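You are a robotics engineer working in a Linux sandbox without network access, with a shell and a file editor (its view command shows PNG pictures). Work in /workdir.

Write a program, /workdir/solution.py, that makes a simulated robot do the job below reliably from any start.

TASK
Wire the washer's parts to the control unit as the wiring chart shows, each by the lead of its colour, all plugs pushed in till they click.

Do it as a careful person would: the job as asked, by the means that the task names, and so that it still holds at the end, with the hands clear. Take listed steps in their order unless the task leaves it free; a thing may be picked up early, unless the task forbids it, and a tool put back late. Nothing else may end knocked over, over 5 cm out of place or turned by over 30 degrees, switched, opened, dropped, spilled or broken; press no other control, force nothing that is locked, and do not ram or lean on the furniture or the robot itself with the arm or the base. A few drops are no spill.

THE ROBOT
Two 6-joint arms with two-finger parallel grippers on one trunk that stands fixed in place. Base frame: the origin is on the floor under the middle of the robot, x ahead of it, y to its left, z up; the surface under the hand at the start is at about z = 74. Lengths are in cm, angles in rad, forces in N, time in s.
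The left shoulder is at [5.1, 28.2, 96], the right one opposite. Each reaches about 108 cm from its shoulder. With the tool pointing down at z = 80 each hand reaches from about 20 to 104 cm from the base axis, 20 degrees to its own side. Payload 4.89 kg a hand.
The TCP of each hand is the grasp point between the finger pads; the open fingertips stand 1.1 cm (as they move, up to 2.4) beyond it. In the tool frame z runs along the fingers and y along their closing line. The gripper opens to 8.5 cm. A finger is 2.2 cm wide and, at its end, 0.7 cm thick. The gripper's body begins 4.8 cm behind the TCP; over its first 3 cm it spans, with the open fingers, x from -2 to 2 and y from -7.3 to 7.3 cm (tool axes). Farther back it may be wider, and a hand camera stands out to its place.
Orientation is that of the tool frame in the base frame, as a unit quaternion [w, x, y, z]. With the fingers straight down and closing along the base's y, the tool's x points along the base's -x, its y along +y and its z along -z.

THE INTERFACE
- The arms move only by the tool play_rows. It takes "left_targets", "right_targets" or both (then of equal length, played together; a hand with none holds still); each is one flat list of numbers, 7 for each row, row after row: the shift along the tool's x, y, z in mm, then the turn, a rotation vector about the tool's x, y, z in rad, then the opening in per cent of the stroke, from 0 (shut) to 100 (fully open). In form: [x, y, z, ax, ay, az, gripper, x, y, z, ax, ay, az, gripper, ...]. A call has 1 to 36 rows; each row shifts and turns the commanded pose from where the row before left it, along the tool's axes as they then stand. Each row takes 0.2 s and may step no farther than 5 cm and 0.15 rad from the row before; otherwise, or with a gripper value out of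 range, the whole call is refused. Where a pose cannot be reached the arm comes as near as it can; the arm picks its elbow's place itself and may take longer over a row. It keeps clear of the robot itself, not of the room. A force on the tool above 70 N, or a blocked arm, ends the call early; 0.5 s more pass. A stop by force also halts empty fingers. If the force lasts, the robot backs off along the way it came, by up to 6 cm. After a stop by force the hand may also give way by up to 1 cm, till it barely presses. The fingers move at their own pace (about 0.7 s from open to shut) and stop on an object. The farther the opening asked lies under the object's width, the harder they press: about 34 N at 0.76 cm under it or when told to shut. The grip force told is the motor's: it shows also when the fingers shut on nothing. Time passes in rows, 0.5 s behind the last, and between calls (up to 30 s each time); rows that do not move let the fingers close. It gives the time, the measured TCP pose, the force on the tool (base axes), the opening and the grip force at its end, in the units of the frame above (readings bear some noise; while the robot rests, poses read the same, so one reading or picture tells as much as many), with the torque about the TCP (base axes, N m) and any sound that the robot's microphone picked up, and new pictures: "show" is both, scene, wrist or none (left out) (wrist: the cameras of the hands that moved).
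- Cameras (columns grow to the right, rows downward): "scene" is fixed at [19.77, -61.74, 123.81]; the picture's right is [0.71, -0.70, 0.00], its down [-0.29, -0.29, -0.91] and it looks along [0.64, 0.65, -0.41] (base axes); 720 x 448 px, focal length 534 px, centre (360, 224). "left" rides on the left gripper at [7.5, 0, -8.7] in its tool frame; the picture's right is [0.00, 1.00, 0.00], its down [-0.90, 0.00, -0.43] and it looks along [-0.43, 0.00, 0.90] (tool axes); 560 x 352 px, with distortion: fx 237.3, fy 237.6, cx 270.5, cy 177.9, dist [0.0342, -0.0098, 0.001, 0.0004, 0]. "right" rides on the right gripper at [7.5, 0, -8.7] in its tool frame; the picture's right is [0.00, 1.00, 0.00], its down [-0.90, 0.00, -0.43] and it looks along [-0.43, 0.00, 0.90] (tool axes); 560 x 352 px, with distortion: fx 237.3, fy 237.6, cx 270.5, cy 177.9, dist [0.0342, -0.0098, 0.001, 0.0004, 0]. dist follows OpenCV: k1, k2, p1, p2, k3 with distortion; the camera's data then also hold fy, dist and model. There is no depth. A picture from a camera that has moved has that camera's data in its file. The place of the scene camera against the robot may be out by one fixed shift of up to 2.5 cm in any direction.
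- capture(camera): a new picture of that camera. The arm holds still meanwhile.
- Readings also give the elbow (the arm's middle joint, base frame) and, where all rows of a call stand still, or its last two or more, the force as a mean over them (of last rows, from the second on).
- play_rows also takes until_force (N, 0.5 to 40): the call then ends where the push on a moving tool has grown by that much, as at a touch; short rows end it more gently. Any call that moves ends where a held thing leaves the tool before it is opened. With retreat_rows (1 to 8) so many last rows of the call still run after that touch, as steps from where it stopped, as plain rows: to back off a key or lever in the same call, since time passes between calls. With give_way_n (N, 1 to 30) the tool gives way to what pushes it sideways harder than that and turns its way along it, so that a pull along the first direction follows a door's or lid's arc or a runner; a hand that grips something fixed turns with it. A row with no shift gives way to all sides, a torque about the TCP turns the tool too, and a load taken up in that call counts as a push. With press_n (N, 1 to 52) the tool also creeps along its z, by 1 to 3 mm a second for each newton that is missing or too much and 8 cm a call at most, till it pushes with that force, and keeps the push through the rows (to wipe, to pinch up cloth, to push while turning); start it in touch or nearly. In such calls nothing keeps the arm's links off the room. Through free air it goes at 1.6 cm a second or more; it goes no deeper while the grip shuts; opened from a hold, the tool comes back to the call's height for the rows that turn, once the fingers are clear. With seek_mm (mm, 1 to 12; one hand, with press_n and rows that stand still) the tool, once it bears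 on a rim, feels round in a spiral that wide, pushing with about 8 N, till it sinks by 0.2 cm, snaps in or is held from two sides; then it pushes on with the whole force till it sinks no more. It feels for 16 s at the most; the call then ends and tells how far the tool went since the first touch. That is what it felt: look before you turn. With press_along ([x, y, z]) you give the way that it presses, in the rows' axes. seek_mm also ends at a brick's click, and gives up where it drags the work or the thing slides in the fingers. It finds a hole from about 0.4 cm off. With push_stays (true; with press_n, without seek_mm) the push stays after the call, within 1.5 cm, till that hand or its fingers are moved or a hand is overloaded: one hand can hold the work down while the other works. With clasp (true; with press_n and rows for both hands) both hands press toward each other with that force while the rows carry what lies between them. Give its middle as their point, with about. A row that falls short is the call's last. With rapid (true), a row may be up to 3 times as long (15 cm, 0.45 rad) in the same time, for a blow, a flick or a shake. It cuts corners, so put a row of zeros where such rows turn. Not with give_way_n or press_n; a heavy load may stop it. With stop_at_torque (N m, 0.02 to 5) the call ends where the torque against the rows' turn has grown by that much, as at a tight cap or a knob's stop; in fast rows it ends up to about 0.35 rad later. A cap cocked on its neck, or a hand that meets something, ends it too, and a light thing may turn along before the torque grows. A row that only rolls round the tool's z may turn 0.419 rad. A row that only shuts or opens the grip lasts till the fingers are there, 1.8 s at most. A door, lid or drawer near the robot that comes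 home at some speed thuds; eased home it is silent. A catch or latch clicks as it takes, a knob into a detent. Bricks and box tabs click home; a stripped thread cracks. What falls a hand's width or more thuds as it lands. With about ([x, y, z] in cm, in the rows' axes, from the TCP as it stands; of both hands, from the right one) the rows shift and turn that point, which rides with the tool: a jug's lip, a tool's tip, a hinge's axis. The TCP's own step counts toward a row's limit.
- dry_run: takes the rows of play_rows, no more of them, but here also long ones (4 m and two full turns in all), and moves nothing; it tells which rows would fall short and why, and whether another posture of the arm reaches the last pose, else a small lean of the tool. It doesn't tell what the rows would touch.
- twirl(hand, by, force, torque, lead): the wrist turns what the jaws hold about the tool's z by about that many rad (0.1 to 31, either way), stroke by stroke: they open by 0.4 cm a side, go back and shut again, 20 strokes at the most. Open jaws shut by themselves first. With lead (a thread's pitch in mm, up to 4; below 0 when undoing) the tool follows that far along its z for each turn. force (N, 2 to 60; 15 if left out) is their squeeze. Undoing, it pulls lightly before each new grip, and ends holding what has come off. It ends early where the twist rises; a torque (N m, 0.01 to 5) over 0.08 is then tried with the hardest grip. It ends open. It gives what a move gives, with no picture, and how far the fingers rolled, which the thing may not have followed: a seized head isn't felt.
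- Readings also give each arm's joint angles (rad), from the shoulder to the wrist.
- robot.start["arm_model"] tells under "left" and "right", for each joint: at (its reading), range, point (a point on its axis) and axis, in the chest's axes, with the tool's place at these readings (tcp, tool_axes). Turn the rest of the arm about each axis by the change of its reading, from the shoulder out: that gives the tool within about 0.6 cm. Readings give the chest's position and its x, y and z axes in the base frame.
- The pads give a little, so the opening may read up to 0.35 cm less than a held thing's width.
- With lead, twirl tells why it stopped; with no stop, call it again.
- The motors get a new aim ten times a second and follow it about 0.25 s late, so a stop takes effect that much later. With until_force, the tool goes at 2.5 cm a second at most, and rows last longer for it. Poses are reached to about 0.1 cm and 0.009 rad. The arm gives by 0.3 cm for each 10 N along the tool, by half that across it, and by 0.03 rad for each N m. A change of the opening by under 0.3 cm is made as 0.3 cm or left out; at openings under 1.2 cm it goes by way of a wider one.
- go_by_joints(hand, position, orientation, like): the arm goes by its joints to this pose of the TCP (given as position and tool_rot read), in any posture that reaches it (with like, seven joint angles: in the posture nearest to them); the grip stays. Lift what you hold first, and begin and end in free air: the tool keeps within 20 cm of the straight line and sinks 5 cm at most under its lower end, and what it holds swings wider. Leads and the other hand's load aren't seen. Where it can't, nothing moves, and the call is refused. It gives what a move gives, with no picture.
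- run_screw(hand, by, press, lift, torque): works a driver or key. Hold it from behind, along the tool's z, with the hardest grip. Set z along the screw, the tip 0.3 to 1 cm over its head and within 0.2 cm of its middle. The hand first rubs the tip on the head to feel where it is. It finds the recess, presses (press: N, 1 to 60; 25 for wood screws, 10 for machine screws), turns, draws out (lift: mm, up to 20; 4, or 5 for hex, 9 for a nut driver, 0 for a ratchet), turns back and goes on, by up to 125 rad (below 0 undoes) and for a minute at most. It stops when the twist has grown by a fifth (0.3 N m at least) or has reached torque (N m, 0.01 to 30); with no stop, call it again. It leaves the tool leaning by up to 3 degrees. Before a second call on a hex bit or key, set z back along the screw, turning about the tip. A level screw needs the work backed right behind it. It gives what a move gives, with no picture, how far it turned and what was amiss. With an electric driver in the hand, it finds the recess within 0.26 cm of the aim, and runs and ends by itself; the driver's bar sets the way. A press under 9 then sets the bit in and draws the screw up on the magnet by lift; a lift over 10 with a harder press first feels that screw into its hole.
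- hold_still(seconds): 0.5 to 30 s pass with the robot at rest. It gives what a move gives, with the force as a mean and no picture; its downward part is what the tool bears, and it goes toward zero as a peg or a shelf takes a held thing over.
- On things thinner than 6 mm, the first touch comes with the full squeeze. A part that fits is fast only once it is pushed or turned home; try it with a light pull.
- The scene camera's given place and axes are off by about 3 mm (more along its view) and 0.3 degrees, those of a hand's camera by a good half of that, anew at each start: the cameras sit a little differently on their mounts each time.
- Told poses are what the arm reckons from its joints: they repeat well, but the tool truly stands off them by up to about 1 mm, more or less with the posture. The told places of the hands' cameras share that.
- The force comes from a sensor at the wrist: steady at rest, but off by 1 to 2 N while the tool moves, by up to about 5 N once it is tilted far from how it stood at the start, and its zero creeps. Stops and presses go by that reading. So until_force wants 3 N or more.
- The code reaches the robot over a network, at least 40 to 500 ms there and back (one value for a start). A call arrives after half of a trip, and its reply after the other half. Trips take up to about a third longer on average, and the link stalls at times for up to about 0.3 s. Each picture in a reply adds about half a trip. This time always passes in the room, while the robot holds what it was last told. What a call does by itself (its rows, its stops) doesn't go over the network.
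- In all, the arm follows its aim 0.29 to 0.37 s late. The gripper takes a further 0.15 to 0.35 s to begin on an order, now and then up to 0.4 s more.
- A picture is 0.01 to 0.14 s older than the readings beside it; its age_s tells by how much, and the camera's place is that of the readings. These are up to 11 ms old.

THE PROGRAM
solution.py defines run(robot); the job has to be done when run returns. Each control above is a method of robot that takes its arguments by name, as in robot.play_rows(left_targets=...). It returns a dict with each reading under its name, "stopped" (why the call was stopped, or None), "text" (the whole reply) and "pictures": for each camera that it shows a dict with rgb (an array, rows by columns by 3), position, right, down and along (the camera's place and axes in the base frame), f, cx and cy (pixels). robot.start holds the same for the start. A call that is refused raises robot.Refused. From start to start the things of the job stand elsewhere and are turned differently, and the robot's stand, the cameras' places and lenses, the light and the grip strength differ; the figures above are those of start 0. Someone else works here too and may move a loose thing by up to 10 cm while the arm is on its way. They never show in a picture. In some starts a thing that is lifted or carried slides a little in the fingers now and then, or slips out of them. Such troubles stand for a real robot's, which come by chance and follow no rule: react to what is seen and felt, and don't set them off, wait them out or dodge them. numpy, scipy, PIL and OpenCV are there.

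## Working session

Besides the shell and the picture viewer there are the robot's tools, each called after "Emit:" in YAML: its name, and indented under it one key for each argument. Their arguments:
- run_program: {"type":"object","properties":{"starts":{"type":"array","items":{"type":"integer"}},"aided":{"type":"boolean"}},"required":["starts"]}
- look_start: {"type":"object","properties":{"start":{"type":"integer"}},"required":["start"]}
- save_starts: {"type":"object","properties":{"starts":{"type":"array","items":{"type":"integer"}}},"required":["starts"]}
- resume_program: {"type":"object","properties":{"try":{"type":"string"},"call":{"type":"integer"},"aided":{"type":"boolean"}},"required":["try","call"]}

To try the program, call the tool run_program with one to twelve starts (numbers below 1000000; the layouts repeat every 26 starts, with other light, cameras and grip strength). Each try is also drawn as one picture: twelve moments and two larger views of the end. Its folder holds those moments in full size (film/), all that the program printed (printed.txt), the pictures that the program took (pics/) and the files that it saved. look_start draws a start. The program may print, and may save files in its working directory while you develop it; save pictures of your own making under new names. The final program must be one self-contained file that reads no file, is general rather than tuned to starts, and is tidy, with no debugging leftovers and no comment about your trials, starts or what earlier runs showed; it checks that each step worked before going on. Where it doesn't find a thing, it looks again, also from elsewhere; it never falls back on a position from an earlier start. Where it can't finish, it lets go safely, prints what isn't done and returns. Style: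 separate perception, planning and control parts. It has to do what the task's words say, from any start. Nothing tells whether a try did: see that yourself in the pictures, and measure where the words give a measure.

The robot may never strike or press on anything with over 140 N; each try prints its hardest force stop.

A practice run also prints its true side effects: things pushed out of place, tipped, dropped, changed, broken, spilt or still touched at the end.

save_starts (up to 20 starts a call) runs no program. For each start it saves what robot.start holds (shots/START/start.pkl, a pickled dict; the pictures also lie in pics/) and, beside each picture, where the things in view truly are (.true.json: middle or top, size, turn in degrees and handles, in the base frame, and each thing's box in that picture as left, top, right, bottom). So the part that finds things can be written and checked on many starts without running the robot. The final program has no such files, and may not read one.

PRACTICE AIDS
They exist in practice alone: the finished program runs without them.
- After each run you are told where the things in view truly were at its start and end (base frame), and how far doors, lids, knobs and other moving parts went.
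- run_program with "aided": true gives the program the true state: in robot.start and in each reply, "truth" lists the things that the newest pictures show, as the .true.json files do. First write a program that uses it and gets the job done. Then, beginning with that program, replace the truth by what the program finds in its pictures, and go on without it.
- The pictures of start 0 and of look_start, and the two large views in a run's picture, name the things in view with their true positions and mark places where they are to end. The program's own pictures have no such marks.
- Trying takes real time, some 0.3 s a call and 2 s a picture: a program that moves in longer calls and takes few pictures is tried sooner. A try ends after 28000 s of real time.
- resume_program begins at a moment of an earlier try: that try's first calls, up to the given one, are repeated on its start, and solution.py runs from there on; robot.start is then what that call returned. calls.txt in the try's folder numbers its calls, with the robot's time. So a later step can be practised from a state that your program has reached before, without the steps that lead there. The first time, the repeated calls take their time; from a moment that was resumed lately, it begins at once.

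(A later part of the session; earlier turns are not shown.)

View /workdir/view/c.png

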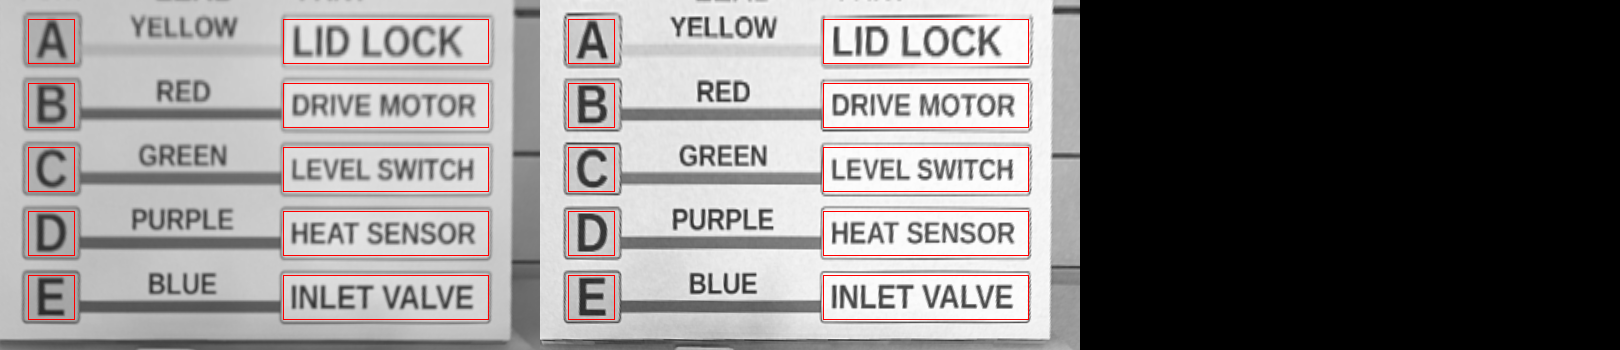

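View /workdir/view/a.png

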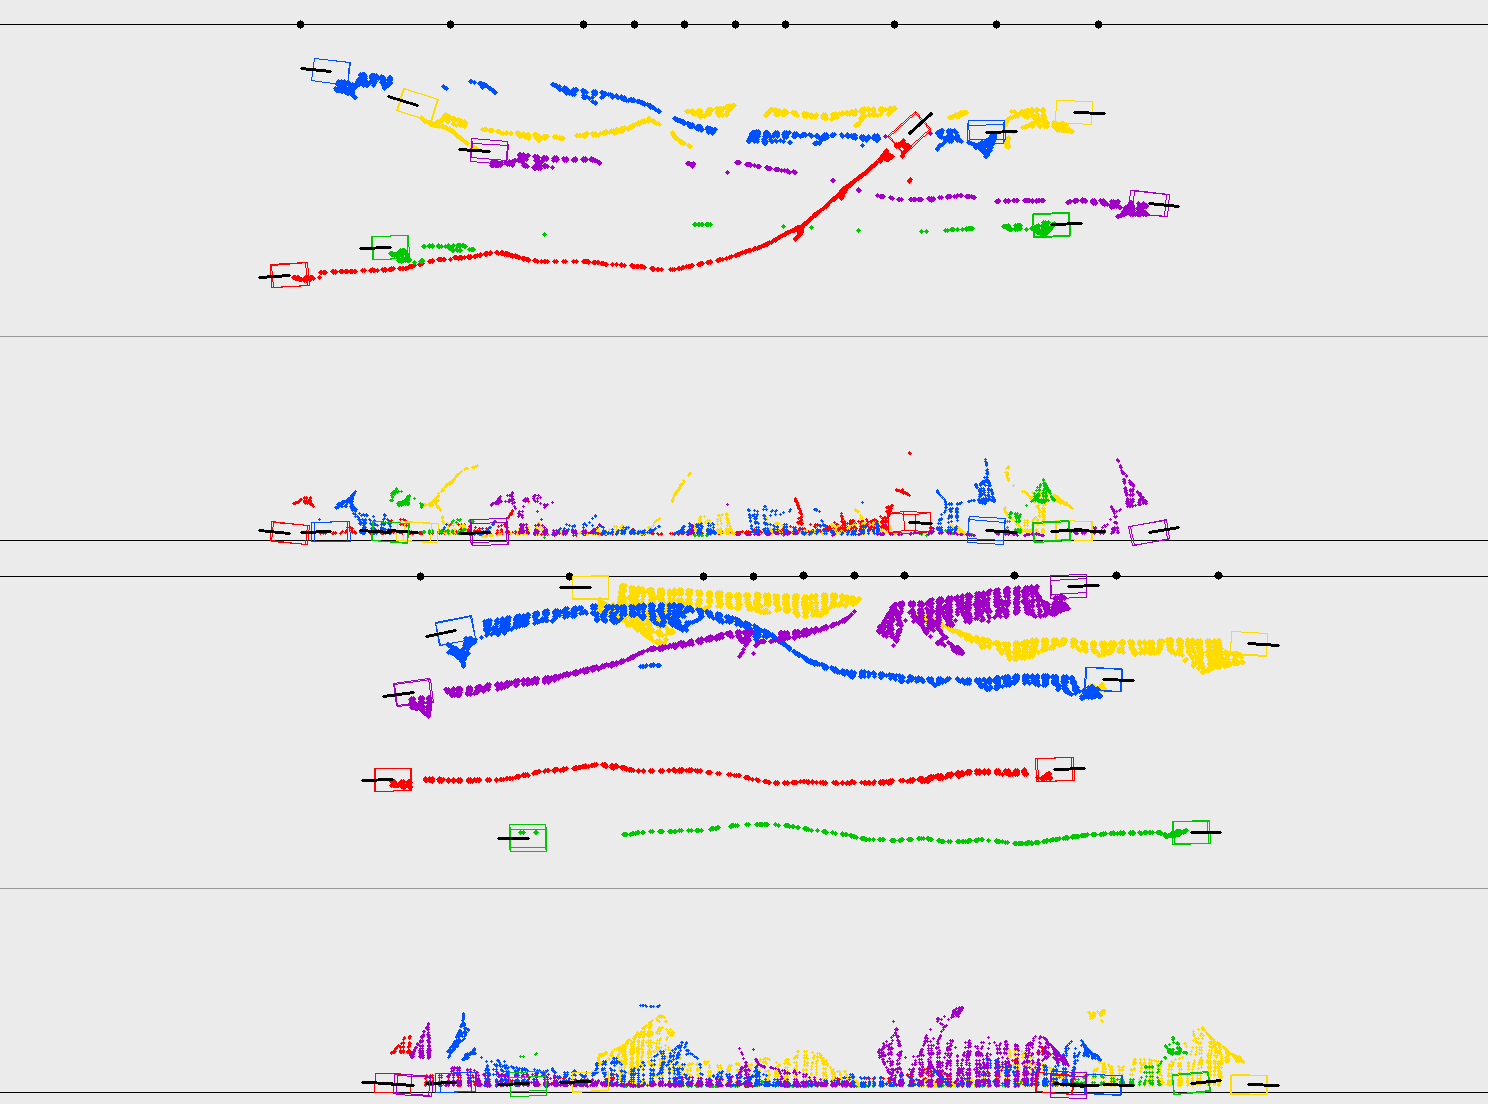

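```bash
cd /workdir && ls . src dev && cat src/00_head.py src/10_camera.py src/20_sockets.py
```

```text
.:
dev
pics
runs
shots
solution.py
src
start0
view

dev:
e1.py
e2.py
e3.py
e4.py
geo.py
lib0.py
load.py
montage.py
t1.py
t2.py
t3.py
t4.py
t5.py

src:
00_head.py
10_camera.py
20_sockets.py
25_colour.py
30_chart.py
40_leads.py
"""Wire the washer's parts to the control unit as the wiring chart shows.

Perception reads the chart, finds the sockets and follows the leads with the hand cameras.
Planning chooses the next plug and a grip on it that touches nothing else.
Control moves the arms, pushes the plugs home and checks every step.
Lengths are in cm, angles in rad, forces in N.
"""
import itertools
from dataclasses import dataclass, field

import cv2
import numpy as np
from scipy import ndimage
from scipy.optimize import least_squares, linear_sum_assignment, minimize
from scipy.spatial import cKDTree
from scipy.spatial.transform import Rotation

HANDS = ("left", "right")
UP = np.array([0.0, 0.0, 1.0])
DEG = np.pi / 180

TABLE_Z = 74.0
SOCKET_HOLE = (1.6, 1.0)             # width and height of the dark opening
SOCKET_RIM = (2.36, 1.76)
BODY = np.array([3.0, 1.9, 1.6])     # plug frame: origin mid body, x to the nose, z across the flats
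NOSE = np.array([1.0, 1.5, 0.9])
BOOT_LENGTH = 0.7
LEAD_RADIUS = 0.22
STROKE = 8.5
PAD_HALF_WIDTH = 1.1


def unit(v):
    return v / np.linalg.norm(v, axis=-1, keepdims=True)


def rotation(vector):
    return Rotation.from_rotvec(vector).as_matrix()


def turn_between(a, b):
    """The rotation vector, in a's axes, that leads from orientation a to b."""
    return Rotation.from_matrix(a.T @ b).as_rotvec()


def heading_frame(heading):
    return rotation(UP * heading)


def tool_axes(heading, pitch, roll=0.0):
    """Fingers down, camera behind them; pitch swings them toward the heading, roll to its left."""
    return (heading_frame(heading) @ rotation([roll, 0, 0]) @ rotation([0, -pitch, 0])
            @ np.diag([-1.0, 1.0, -1.0]))


def tool_pose(reply, hand):
    w, x, y, z = reply[hand + "_tool_rot"]
    return np.array(reply[hand + "_position"], float), Rotation.from_quat([x, y, z, w]).as_matrix()


# ---------------------------------------------------------------- perception: cameras

class View:
    """One picture with the place and the lens of its camera."""

    def __init__(self, picture, tool=None, opening=None):
        self.rgb = picture["rgb"]
        self.grey = cv2.cvtColor(self.rgb, cv2.COLOR_RGB2GRAY).astype(np.float32)
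        self.told = np.array(picture["position"], float)
        self.position = self.told
        u, _, vt = np.linalg.svd(np.array([picture[k] for k in ("right", "down", "along")], float))
        self.axes = u @ vt
        self.focal = np.array([picture["f"], picture.get("fy", picture["f"])], float)
        self.centre = np.array([picture["cx"], picture["cy"]], float)
        self.dist = np.array(picture.get("dist", np.zeros(5)), float)
        self.tool, self.opening = tool, opening
        self.cache = {}

    def correct_mount(self, shift):
        self.position = self.told + self.tool[1] @ shift
        return self

    def project(self, points):
        """Pixels of the points; those behind the camera or far outside land outside the picture."""
        c = (np.asarray(points, float) - self.position) @ self.axes.T
        depth = np.maximum(c[..., 2], 1e-3)
        x, y = np.clip(c[..., 0] / depth, -1.6, 1.6), np.clip(c[..., 1] / depth, -1.2, 1.2)
        k1, k2, p1, p2, k3 = self.dist
        r = x * x + y * y
        gain = 1 + r * (k1 + r * (k2 + r * k3))
        u = x * gain + 2 * p1 * x * y + p2 * (r + 2 * x * x)
        v = y * gain + p1 * (r + 2 * y * y) + 2 * p2 * x * y
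        return np.where(c[..., 2:] > 0.5, np.stack([u, v], -1) * self.focal + self.centre, -1e3)

    def rays(self, pixels):
        matrix = np.array([[self.focal[0], 0, self.centre[0]], [0, self.focal[1], self.centre[1]], [0, 0, 1]])
        flat = cv2.undistortPoints(np.array(pixels, float).reshape(-1, 1, 2), matrix, self.dist).reshape(-1, 2)
        return unit(np.c_[flat, np.ones(len(flat))] @ self.axes)

    def on_plane(self, pixels, point, normal):
        rays = self.rays(pixels)
        return self.position + rays * ((point - self.position) @ normal / (rays @ normal))[:, None]

    def inside(self, pixels, margin=0):
        height, width = self.grey.shape
        return ((pixels[..., 0] >= margin) & (pixels[..., 0] <= width - 1 - margin)
                & (pixels[..., 1] >= margin) & (pixels[..., 1] <= height - 1 - margin))

    def rectify(self, image, centre, right, up, size, step):
        """The patch of a plane round centre, seen square on, with step cm to the pixel."""
        a, b = [(np.arange(n) - (n - 1) / 2) * step for n in (int(round(s / step)) for s in size)]
        pixels = self.project(centre + a[None, :, None] * right - b[:, None, None] * up).astype(np.float32)
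        return cv2.remap(image, pixels[..., 0], pixels[..., 1], cv2.INTER_CUBIC, borderMode=cv2.BORDER_REPLICATE)


def sample(image, pixels):
    return ndimage.map_coordinates(image, [pixels[..., 1], pixels[..., 0]], order=1, mode="nearest")


def triangulate(origins, rays, weights=None):
    """The point nearest to all the rays, and its distance from each."""
    weights = np.ones(len(rays)) if weights is None else np.asarray(weights)
    across = np.eye(3) - rays[:, :, None] * rays[:, None, :]
    point = np.linalg.solve(np.einsum("n,nij->ij", weights, across) + 1e-9 * np.eye(3),
                            np.einsum("n,nij,nj->i", weights, across, origins))
    return point, np.linalg.norm(np.einsum("nij,nj->ni", across, point - origins), axis=1)


# Edges of an open finger: two ends and the way to the brighter side (tool axes, y from the pad's face).
FINGER_EDGES = [
    ((1.1, 0.15, 0.3), (1.1, 0.15, -2.3), (0, 1, 0)),
    ((1.1, 0.68, -0.9), (1.1, 0.68, -2.3), (0, -1, 0)),
    ((1.1, 0.25, -2.65), (1.1, 0.58, -2.65), (0, 0, 1)),
    ((0.4, 0.0, 1.1), (-0.4, 0.0, 1.1), (0, 0, 1)),
    ((-1.1, 0.0, 0.2), (-1.1, 0.0, -2.2), (-1, 0, 0)),
]


def mount_error(views):
    """How far a hand's camera sits from its told place (tool axes), judged by the open fingers."""
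    view = views[0]
    position, axes = view.tool
    image = cv2.GaussianBlur(np.log(np.mean([v.grey for v in views], axis=0) + 10), (0, 0), 0.8)
    points, normals = [], []
    for (a, b, bright), side in itertools.product(FINGER_EDGES, (1, -1)):
        mirror = np.array([1, side, 1])
        line = position + (np.linspace(a, b, 12) + [0, view.opening / 2, 0]) * mirror @ axes.T
        pixels = view.project(line)
        normal = unit(pixels[-1] - pixels[0])[::-1] * [1, -1]
        normal *= np.sign(normal @ (view.project(line[0] + 0.05 * axes @ (bright * mirror)) - pixels[0]))
        points.append(line)
        normals.append(np.tile(normal, (len(line), 1)))
    points, normals = np.vstack(points), np.vstack(normals)
    points = points + view.position - view.told

    def mismatch(shift):
        pixels = view.project(points - (shift @ axes.T)[..., None, :])
        return -np.tanh(2 * (sample(image, pixels + normals) - sample(image, pixels - normals))).mean(-1)

    grid = np.array(list(itertools.product(np.arange(-0.48, 0.5, 0.06), repeat=3)))
    start = grid[np.argmin(mismatch(grid))]
    return minimize(mismatch, start, method="Nelder-Mead",
                    options={"initial_simplex": start + 0.03 * np.eye(4, 3), "xatol": 1e-3}).x


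# ---------------------------------------------------------------- perception: sockets

@dataclass
class Board:
    """The row of sockets from left to right; axes: into the sockets, to the left, up."""
    sockets: np.ndarray
    axes: np.ndarray

    @property
    def heading(self):
        return np.arctan2(self.axes[1, 0], self.axes[0, 0])

    def local(self, points):
        """Depth behind the faces, distance left of the row's middle, height over the table."""
        origin = np.append(self.sockets[:, :2].mean(0), TABLE_Z)
        return (points - origin) @ self.axes


def socket_pattern(step, size):
    """The hole and the rim of a socket as masks of a rectified patch."""
    a, b = [np.abs(np.arange(n) - (n - 1) / 2) * step for n in (int(round(s / step)) for s in size)]

    def box(width, height):
        return np.outer(np.clip((height / 2 - b) / step + 0.5, 0, 1), np.clip((width / 2 - a) / step + 0.5, 0, 1))

    return box(*SOCKET_HOLE), box(*SOCKET_RIM) - box(*SOCKET_HOLE)


def dark_windows(view):
    """Middles (pixels) and areas of the dark four-sided spots that lie within a bright frame."""
    grey = cv2.GaussianBlur(view.grey, (0, 0), 0.6)
    top = np.percentile(grey, 97)
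    found = []
    for level in (0.5, 0.4, 0.3):
        count, labels, stats, middles = cv2.connectedComponentsWithStats((grey < level * top).astype(np.uint8), connectivity=4)
        for i in range(1, count):
            x, y, w, h, area = stats[i]
            if not (20 <= area <= 900 and 1.0 < w / h < 4.5 and view.inside(np.array([[x, y], [x + w, y + h]]), 4).all()):
                continue
            spot = (labels[y - 3:y + h + 3, x - 3:x + w + 3] == i).astype(np.uint8)
            patch = grey[y - 3:y + h + 3, x - 3:x + w + 3]
            hull = cv2.fillConvexPoly(np.zeros_like(spot), cv2.convexHull(cv2.findNonZero(spot)), 1)
            ring = cv2.dilate(spot, np.ones((5, 5))) > cv2.dilate(spot, np.ones((3, 3)))
            if (area > 0.88 * hull.sum() and np.percentile(patch[ring], 20) > 1.6 * np.median(patch[spot > 0])
                    and all(np.linalg.norm(middles[i] - m) > 3 for m, _ in found)):
                found.append((middles[i], area))
    return found


def socket_candidates(views):
    """Points at which two or more views show a dark window of a socket's size."""
    spots = [(k, view.position, view.rays(middle)[0], area)
             for k, view in enumerate(views) for middle, area in dark_windows(view)]
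    points = []
    for pair in itertools.combinations(spots, 2):
        origins, rays = np.array([s[1] for s in pair]), np.array([s[2] for s in pair])
        if pair[0][0] == pair[1][0] or rays[0] @ rays[1] > np.cos(8 * DEG):
            continue
        point, misses = triangulate(origins, rays)
        if misses.max() > 0.2 or not TABLE_Z + 1 < point[2] < TABLE_Z + 10:
            continue
        sizes = []
        for (k, origin, ray, area) in pair:
            distance, slant = (point - origin) @ ray, ray @ views[k].axes[2]
            sizes.append(area * distance ** 2 * slant ** 3 / views[k].focal.prod() / max(ray[0], 0.1))
        if all(0.55 < size / np.prod(SOCKET_HOLE) < 1.5 for size in sizes):
            points.append(point)
    return np.array(points).reshape(-1, 3)


def match_socket(view, point, axes, reach=0.6):
    """Where on the face through the point the view shows a socket, or None."""
    step, inner = 0.025, np.array(SOCKET_RIM) - 0.25
    corners = point + np.array([[0, a, b] for a in (-1.5, 1.5) for b in (-1.1, 1.1)]) @ axes.T
    if not view.inside(view.project(corners), 2).all() or unit(point - view.position) @ axes[:, 0] < 0.45:
        return None
    patch = view.rectify(view.grey, point, -axes[:, 1], UP, inner + 2 * reach, step)
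    pattern = cv2.GaussianBlur(socket_pattern(step, inner)[1].astype(np.float32), (0, 0), 2.0)
    score = cv2.matchTemplate(patch, pattern, cv2.TM_CCOEFF_NORMED)
    row, col = np.unravel_index(np.argmax(score), score.shape)
    if score[row, col] < 0.85 or not (0 < row < score.shape[0] - 1 and 0 < col < score.shape[1] - 1):
        return None

    def peak(a, b, c):
        return 0.5 * (a - c) / min(a - 2 * b + c, -1e-9)

    right = (col + peak(*score[row, col - 1:col + 2]) - (score.shape[1] - 1) / 2) * step
    down = (row + peak(*score[row - 1:row + 2, col]) - (score.shape[0] - 1) / 2) * step
    return point - right * axes[:, 1] - down * UP


def locate_socket(views, point, axes):
    """A socket's place from all the views that show it, or None if they don't fix it."""
    for reach in (0.7, 0.3):
        seen = [(view.position, match_socket(view, point, axes, reach)) for view in views]
        origins = np.array([origin for origin, spot in seen if spot is not None])
        if len(origins) < 2:
            return None
        offsets = np.array([spot for _, spot in seen if spot is not None]) - origins
        rays = unit(offsets)
        if (rays @ rays.T).min() > np.cos(10 * DEG):
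            return None
        point, misses = triangulate(origins, rays, 1 / (offsets ** 2).sum(1))
    return point if np.median(misses) < 0.15 else None


def row_axes(points):
    slope = np.polyfit(points[:, 1], points[:, 0], 1)[0]
    return heading_frame(-np.arctan(slope))


def find_board(views):
    """The level, straight row of sockets that the views show, or None."""
    points = socket_candidates(views)
    best = np.zeros((0, 3))
    for a, b in itertools.combinations(points[::max(1, len(points) // 60)], 2):
        way = (b - a) * [1, 1, 0]
        if abs(way[1]) < 10 or abs(way[0]) > 0.5 * abs(way[1]) or abs(a[2] - b[2]) > 0.5:
            continue
        row = points[np.linalg.norm(np.cross(points - a, unit(way)), axis=1) < 0.7]
        if len(np.unique(np.round(row[:, 1] / 3))) > len(np.unique(np.round(best[:, 1] / 3))):
            best = row
    if len(best) < 3:
        return None
    axes = row_axes(best)
    best = best[np.argsort(-best[:, 1])]
    groups = np.split(best, np.flatnonzero(-np.diff(best[:, 1]) > 1.2) + 1)
    sockets = [locate_socket(views, np.median(group, axis=0), axes) for group in groups]
    sockets = np.array([socket for socket in sockets if socket is not None])
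    return Board(sockets, row_axes(sockets)) if len(sockets) > 2 else None
```

```bash
cd /workdir && cat src/25_colour.py src/30_chart.py src/40_leads.py
```

```text
# ---------------------------------------------------------------- perception: colours

# Hue, tolerance (degrees) and least saturation of each lead's colour under neutral light.
COLOURS = {"red": (1, 14, 0.33), "yellow": (50, 11, 0.36), "green": (133, 30, 0.24),
           "blue": (221, 20, 0.30), "purple": (270, 22, 0.26)}
COLOUR_INDEX = {name: i for i, name in enumerate(COLOURS)}
PLAIN, DARK = len(COLOURS), len(COLOURS) + 1


def balanced(view):
    """The picture without its colour cast, scaled so that the grey of the room is 1."""
    if "balanced" not in view.cache:
        rgb = cv2.GaussianBlur(view.rgb.astype(np.float32), (0, 0), 0.5)
        top, low = rgb.max(2), rgb.min(2)
        greyish = (top > 60) & (top < 240) & (top - low < 0.25 * top)
        view.cache["balanced"] = rgb / (np.median(rgb[greyish], axis=0) if greyish.any() else np.float32(128))
    return view.cache["balanced"]


def colour_labels(view):
    """For each pixel the index of its colour, or PLAIN, or DARK."""
    if "labels" not in view.cache:
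        hue, saturation, value = cv2.split(cv2.cvtColor(balanced(view), cv2.COLOR_RGB2HSV))
        labels = np.where(value < 0.42, DARK, PLAIN).astype(np.uint8)
        for i, (middle, tolerance, least) in enumerate(COLOURS.values()):
            near = np.abs((hue - middle + 180) % 360 - 180) < tolerance
            labels[near & (saturation > least) & (saturation * value > 0.13)] = i
        view.cache["labels"] = labels
    return view.cache["labels"]


# ---------------------------------------------------------------- perception: chart

BAR_LENGTH, ROW_PITCH = 200, 64      # pixels of the rectified chart


@dataclass
class ChartRow:
    """One line of the chart: the lead's colour and pictures of the port's and the part's name."""
    colour: str
    port: np.ndarray
    part: np.ndarray


def colour_bars(view):
    """Colour and both ends (pixels, the reader's left first) of each straight bar on bright paper."""
    labels, bright = colour_labels(view), balanced(view).min(2)
    bars = []
    for colour, index in COLOUR_INDEX.items():
        count, parts, stats, _ = cv2.connectedComponentsWithStats((labels == index).astype(np.uint8))
        for i in np.flatnonzero(stats[1:, cv2.CC_STAT_AREA] > 80) + 1:
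            pixels = np.argwhere(parts == i)[:, ::-1].astype(float)
            middle = pixels.mean(0)
            _, spread, (along, across) = np.linalg.svd(pixels - middle, full_matrices=False)
            length, width = spread * np.sqrt(12 / len(pixels))
            along = along * np.sign(along @ view.axes[:2, 1])
            ends = middle + np.outer([0.5, -0.5], along) * length
            beside = middle + np.outer([1, -1], across) * (width / 2 + 2)
            if (8 < length / width < 30 and len(pixels) > 0.75 * length * width and view.inside(ends, 12).all()
                    and sample(bright, beside).max() > 0.7):
                bars.append((colour, ends))
    return bars


def lettering(cell):
    """The print in a framed cell of the chart, cut to its bounds; ink is bright."""
    paper = np.percentile(cell, 70)
    ink = np.clip(1 - cell / paper, 0, 1)
    count, parts, stats, _ = cv2.connectedComponentsWithStats((ink > 0.55 * np.percentile(ink, 97)).astype(np.uint8))
    letters = [i for i, (_, y, _, h, area) in enumerate(stats)
               if i and y > 0 and y + h < len(cell) and h > 0.3 * len(cell) and area > 40]
    if not letters:
        return None
    rows, cols = np.nonzero(np.isin(parts, letters))
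    return ink[max(rows.min() - 2, 0):rows.max() + 3, max(cols.min() - 2, 0):cols.max() + 3].astype(np.float32)


def read_chart(view):
    """The chart's lines from top to bottom, or None if the view doesn't show them all."""
    bars = colour_bars(view)
    choices = [[bar for bar in bars if bar[0] == colour] for colour in COLOURS]
    best = (2.5, None, None)
    for column in itertools.product(*choices):
        column = sorted(column, key=lambda bar: -view.rays(bar[1].mean(0))[0, 2])
        seen = view.rays(np.vstack([ends for _, ends in column])) @ view.axes.T
        layout = np.array([[x, row * ROW_PITCH] for row in range(len(column)) for x in (0, BAR_LENGTH)], float)
        warp, _ = cv2.findHomography(layout, seen[:, :2] / seen[:, 2:])
        if warp is not None:
            fitted = cv2.perspectiveTransform(layout[None], warp)[0]
            error = np.abs(fitted - seen[:, :2] / seen[:, 2:]).max() * view.focal[0]
            best = min(best, (error, column, warp), key=lambda entry: entry[0])
    _, column, warp = best
    if column is None:
        return None

    def cell(left, right, row):
        grid = np.stack(np.meshgrid(np.arange(left, right) * 1.0, row * ROW_PITCH + np.arange(-31, 14.0)), -1)
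        flat = cv2.perspectiveTransform(grid, warp)
        pixels = view.project(view.position + 10 * np.dstack([flat, np.ones(flat.shape[:2])]) @ view.axes)
        return lettering(sample(view.grey, pixels)) if view.inside(pixels).all() else None

    rows = [ChartRow(colour, cell(-52, -6, row), cell(BAR_LENGTH + 3, BAR_LENGTH + 208, row))
            for row, (colour, _) in enumerate(column)]
    return None if any(row.port is None or row.part is None for row in rows) else rows


def label_likeness(views, board, index, word, is_port):
    """How well the print above a socket agrees with a word from the chart (1 at best)."""
    step, socket = 0.04, board.sockets[index]
    centre, size = (socket + 1.9 * UP, (3.0, 2.6)) if is_port else (socket + 2.5 * UP, (9.0, 2.0))
    widths = np.arange(1.1, 2.1, 0.1) if is_port else np.arange(4.4, 8.4, 0.1)
    heights = (1.5, 1.7, 1.9) if is_port else (0.7, 0.85, 1.0)
    corners = centre + np.outer([-0.5, 0.5], board.axes[:, 1]) * size[0]
    usable = [view for view in views if view.inside(view.project(corners)).all()]
    usable.sort(key=lambda view: np.linalg.norm(view.position - centre))
    best = 0.0
    for view in usable[:3]:
        patch = view.rectify(view.grey, centre, -board.axes[:, 1], UP, size, step)
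        for width, height in itertools.product(widths, heights):
            model = cv2.resize(word, (int(width / step), int(height / step)), interpolation=cv2.INTER_AREA)
            score = cv2.matchTemplate(patch, cv2.GaussianBlur(model, (0, 0), 1.0), cv2.TM_CCOEFF_NORMED)
            best = max(best, -score.min() if is_port else np.abs(score).max())
    return best


def match_chart(rows, board, views):
    """For each colour its two sockets (the port's first), or None if the labels leave a doubt."""
    count = len(rows)
    if len(board.sockets) != 2 * count:
        return None
    place = board.local(board.sockets)[:, 1]
    first = np.argmin(place[:count + 1] - place[count - 1:])
    ports = list(range(first, first + count))
    parts = [i for i in range(2 * count) if i not in ports]
    chosen = []
    for sockets, is_port in ((ports, True), (parts, False)):
        scores = np.array([[label_likeness(views, board, i, row.port if is_port else row.part, is_port)
                            for i in sockets] for row in rows])
        totals = sorted((scores[range(count), order].sum(), order) for order in itertools.permutations(range(count)))
        if totals[-1][0] < 0.65 * count or totals[-1][0] - totals[-2][0] < 0.1:
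            return None
        chosen.append([sockets[k] for k in totals[-1][1]])
    return {row.colour: pair for row, pair in zip(rows, zip(*chosen))}


# ---------------------------------------------------------------- perception: leads and plugs

VOXEL = 0.2
BEVEL = 0.1
CORNERS = np.array(list(itertools.product((-0.5, 0.5), repeat=3)))


@dataclass
class Plug:
    colour: str
    centre: np.ndarray
    axes: np.ndarray
    fit: float = 0.0                 # share of its outline that the pictures bear out

    def place(self, points):
        return self.centre + np.asarray(points, float) @ self.axes.T

    def local(self, points):
        return (points - self.centre) @ self.axes

    @property
    def tip(self):
        return self.place([BODY[0] / 2 + NOSE[0], 0, 0])

    @property
    def heading(self):
        return np.arctan2(self.axes[1, 0], self.axes[0, 0])

    def moved(self, shift, turn):
        return Plug(self.colour, self.centre + shift, rotation(turn) @ self.axes, self.fit)

    def in_tool(self, tool):
        return Plug(self.colour, (self.centre - tool[0]) @ tool[1], tool[1].T @ self.axes, self.fit)

    def carried_by(self, tool):
        return Plug(self.colour, tool[0] + tool[1] @ self.centre, tool[1] @ self.axes, self.fit)

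    def surface(self):
        """Points that fill the body, the nose and the boot."""
        def block(middle, size):
            steps = [np.linspace(-s / 2, s / 2, int(s / 0.3) + 2) for s in size]
            return np.stack(np.meshgrid(*steps), -1).reshape(-1, 3) + [middle, 0, 0]
        return self.place(np.vstack([block(0, BODY), block((BODY[0] + NOSE[0]) / 2, NOSE),
                                     block(-(BODY[0] + BOOT_LENGTH) / 2, (BOOT_LENGTH, 0.6, 0.6))]))


@dataclass
class Scene:
    """The plugs that were found, and for each colour the points that its lead takes up."""
    plugs: list
    leads: dict = field(default_factory=dict)


def colour_votes(view):
    """Per pixel: which colours it shows (a bit each), and whether something might hide a lead there."""
    if "votes" not in view.cache:
        labels, near = colour_labels(view), np.ones((3, 3), np.uint8)
        bits = sum(cv2.dilate((labels == i).astype(np.uint8), near) << i for i in range(len(COLOURS)))
        view.cache["votes"] = bits, (bits > 0) | (cv2.dilate((labels == DARK).astype(np.uint8), near) > 0)
    return view.cache["votes"]


def colour_hull(views, colour, board):
    """The points before the board that show this colour in three views and bare table in none."""
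    index = COLOUR_INDEX[colour]
    heights = TABLE_Z + np.arange(VOXEL, 7.5, VOXEL)
    cells = []
    for view in views:
        pixels = np.argwhere(colour_labels(view) == index)[:, ::-1]
        if len(pixels):
            rays = view.rays(pixels)
            rays = rays[rays[:, 2] < -0.2]
            points = view.position + rays[:, None] * ((heights - view.position[2]) / rays[:, 2:])[..., None]
            local = board.local(points)
            cells.append(np.round(points[(local[..., 0] < -0.1) & (local[..., 0] > -45) & (np.abs(local[..., 1]) < 75)] / VOXEL))
    if not cells:
        return np.zeros((0, 3))
    keys = np.unique((np.vstack(cells).astype(np.int64) + 1024) @ [1 << 24, 1 << 12, 1])
    points = (np.stack([keys >> 24, keys >> 12 & 4095, keys & 4095], 1) - 1024) * VOXEL
    votes, hidden = np.zeros(len(points), int), np.zeros(len(points), int)
    for view in views:
        pixels = np.round(view.project(points)).astype(int)
        inside = view.inside(pixels)
        bits, covered = (image[pixels[:, 1] * inside, pixels[:, 0] * inside] for image in colour_votes(view))
        shows = inside & (bits >> index & 1 > 0)
        keep = ~inside | covered
        points, votes, hidden = points[keep], (votes + shows)[keep], (hidden + (inside & ~shows))[keep]
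    return points[(votes >= 3) & (hidden < votes - 1)]


def outline(view, plug, count):
    """Samples of the body's outline: points in the plug's frame and outward normals in the picture."""
    corners = CORNERS * (BODY - 2 * BEVEL)
    pixels = view.project(plug.place(corners))
    order = cv2.convexHull(pixels.astype(np.float32), returnPoints=False)[:, 0]
    share = np.linspace(0.12, 0.88, count)[:, None]
    points, normals = [], []
    for a, b in zip(order, np.roll(order, -1)):
        way = pixels[b] - pixels[a]
        if np.linalg.norm(way) > 2.5:
            normal = unit(way)[::-1] * [1, -1]
            points.append(corners[a] + share * (corners[b] - corners[a]))
            normals.append(np.tile(normal * np.sign(normal @ (pixels[a] - pixels.mean(0))), (count, 1)))
    return (np.vstack(points), np.vstack(normals)) if points else (np.zeros((0, 3)), np.zeros((0, 2)))


def colour_edges(view, colour, pixels, normals, reach):
    """How far along each normal the colour ends (pixels); nan where it doesn't end within reach."""
    step, side = 0.5, 5
    offsets = np.arange(-reach - side * step, reach + (side + 1) * step, step)
    lines = pixels[:, None] + offsets[:, None] * normals[:, None]
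    shows = sample((colour_labels(view) == COLOUR_INDEX[colour]).astype(np.float32), lines) > 0.5
    ends = shows[:, side:-side - 1] & ~shows[:, side + 1:-side] & shows[:, side - 3:-side - 4] & ~shows[:, 2 * side:-1]
    nearest = np.argmin(np.where(ends, np.abs(offsets[side:-side - 1]), np.inf), axis=1)
    rows = np.arange(len(pixels))[:, None]
    window = lines[rows, nearest[:, None] + np.arange(2 * side + 1)]
    profile = np.stack([sample(balanced(view)[..., k], window) for k in range(3)], -1)
    change = profile[:, 0] - profile[:, -1]
    share = np.einsum("nsk,nk->ns", profile - profile[:, -1:], change) / ((change ** 2).sum(1)[:, None] + 1e-6)
    found = offsets[nearest] + (np.clip(share, 0, 1).sum(1) - 0.5) * step
    return np.where(ends.any(1) & view.inside(pixels, reach), found, np.nan)


def fit_plug(views, plug, reaches=(0.7, 0.35, 0.15), slack=(1.5, 0.6), prior=None):
    """Move the plug's body till its outline lies on the colour's edges in all views.

    reaches: how far edges are sought in each round (cm); slack: how firmly it is tied to the prior
    pose, as the shift and the turn that weigh as much as one pixel of one sample.
    """
    prior = prior or plug
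    views = [view for view in views if view.inside(view.project(plug.centre), 4)]
    tie = 1 / np.repeat(slack, 3) if len(slack) == 2 else 1 / np.asarray(slack)
    for reach in reaches:
        marks, total = [], 0
        for view in views:
            points, normals = outline(view, plug, 6)
            if not len(points):
                continue
            scale = view.focal[0] / ((plug.centre - view.position) @ view.axes[2])
            pixels = view.project(plug.place(points)) + BEVEL * scale * normals
            found = colour_edges(view, plug.colour, pixels, normals, max(2.0, reach * scale))
            good = ~np.isnan(found)
            target = np.einsum("nk,nk->n", pixels, normals) + found - BEVEL * scale
            marks.append((view, points[good], normals[good], target[good]))
            total += len(points)
        if sum(len(mark[1]) for mark in marks) < 8:
            return Plug(plug.colour, plug.centre, plug.axes, 0.0)

        def misses(step):
            moved = plug.moved(step[:3], step[3:])
            return np.concatenate([np.einsum("nk,nk->n", view.project(moved.place(points)), normals) - target
                                   for view, points, normals, target in marks])

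        offset = np.r_[prior.local(plug.centre), turn_between(prior.axes, plug.axes)]
        to_prior = np.kron(np.eye(2), prior.axes.T) * tie[:, None]
        step = np.zeros(6)
        base = misses(step)
        slope = np.stack([(misses(1e-3 * e) - base) / 1e-3 for e in np.eye(6)], 1)
        for _ in range(6):
            weight = 1 / (1 + ((base + slope @ step) / (0.4 + 3 * reach)) ** 2)
            step = -np.linalg.solve(slope.T * weight @ slope + to_prior.T @ to_prior,
                                    slope.T * weight @ base + to_prior.T @ (offset * tie))
        agreement = np.exp(-(misses(step) / 0.7) ** 2 / 2).sum() / total
        plug = plug.moved(step[:3], step[3:])
        plug.fit = agreement
    return plug


def nose_first(views, plug):
    """The plug turned so that x leads to its white nose, and z points upward rather than down."""
    ends = plug.place([[sign * x, y, 0] for sign in (1, -1) for x in (1.85, 2.1, 2.35) for y in (-0.1, 0.1)])
    lead = 0.0
    for view in views:
        pixels = view.project(ends)
        if view.inside(pixels).all():
            white = sample(balanced(view).min(2), pixels).reshape(2, -1).mean(1)
            lead += white[0] - white[1]
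    axes = plug.axes * ([1, 1, 1] if lead >= 0 else [-1, -1, 1])
    return Plug(plug.colour, plug.centre, axes * ([1, 1, 1] if axes[2, 2] >= 0 else [1, -1, -1]), plug.fit)


def plug_at(views, colour, points):
    """The plug that best explains a thick clump of a colour's points."""
    middle = points.mean(0)
    along = np.linalg.svd(points[:, :2] - middle[:2], full_matrices=False)[2][0]
    middle[2] = max(middle[2] - 0.2, TABLE_Z + BODY[2] / 2)
    views = sorted(views, key=lambda view: np.linalg.norm(view.position - middle))
    views = [view for view in views if view.inside(view.project(middle), 8)][:5]
    best = Plug(colour, middle, np.eye(3))
    for turn, roll in ((0, 0), (0, 90), (0, 35), (0, -35), (45, 0), (-45, 0), (90, 0)):
        axes = heading_frame(np.arctan2(along[1], along[0]) + turn * DEG) @ rotation([roll * DEG, 0, 0])
        plug = fit_plug(views, Plug(colour, middle, axes), reaches=(0.8, 0.6, 0.35, 0.2))
        best = max(best, plug, key=lambda candidate: candidate.fit)
        if best.fit > 0.75 and roll:
            break
    return nose_first(views, best)


def find_plugs(views, colour, points):
    """Up to two plugs of a colour, where its points are thickest."""
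    plugs = []
    for _ in range(4):
        if len(points) < 100 or len(plugs) == 2:
            break
        tree = cKDTree(points)
        seeds = points[::5]
        crowd = tree.query_ball_point(seeds, 1.0, return_length=True)
        if crowd.max() * VOXEL ** 3 < 1.6:
            break
        middle = seeds[np.argmax(crowd)]
        thick = seeds[(crowd > 0.6 * crowd.max()) & (np.linalg.norm(seeds - middle, axis=1) < 2.6)]
        plug = plug_at(views, colour, thick) if len(thick) > 3 else None
        if plug and plug.fit > 0.35 and all(np.linalg.norm(plug.centre - p.centre) > 1.5 for p in plugs):
            plugs.append(plug)
            middle = plug.centre
        points = points[np.linalg.norm(points - middle, axis=1) > 2.4]
    return plugs


def lead_core(points, plugs):
    """The middle line of a lead: the points outside its plugs, each drawn in to its neighbours' mean."""
    for plug in plugs:
        local = plug.local(points)
        points = points[(np.abs(local[:, 0] - 0.3) > 2.3) | (np.linalg.norm(local[:, 1:], axis=1) > 2.2)]
    if len(points) == 0:
        return points
    tree = cKDTree(points)
    seeds = points[np.unique(np.round(points / 0.4), axis=0, return_index=True)[1]]
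    for _ in range(3):
        near = tree.query_ball_point(seeds, 0.7)
        seeds = np.array([points[i].mean(0) for i in near if len(i) > 4]).reshape(-1, 3)
    seeds[:, 2] = np.maximum(seeds[:, 2], TABLE_Z + LEAD_RADIUS)
    return seeds


def find_scene(views, board):
    scene = Scene([])
    for colour in COLOURS:
        points = colour_hull(views, colour, board)
        plugs = find_plugs(views, colour, points)
        scene.plugs += plugs
        scene.leads[colour] = lead_core(points, plugs)
    return scene
```

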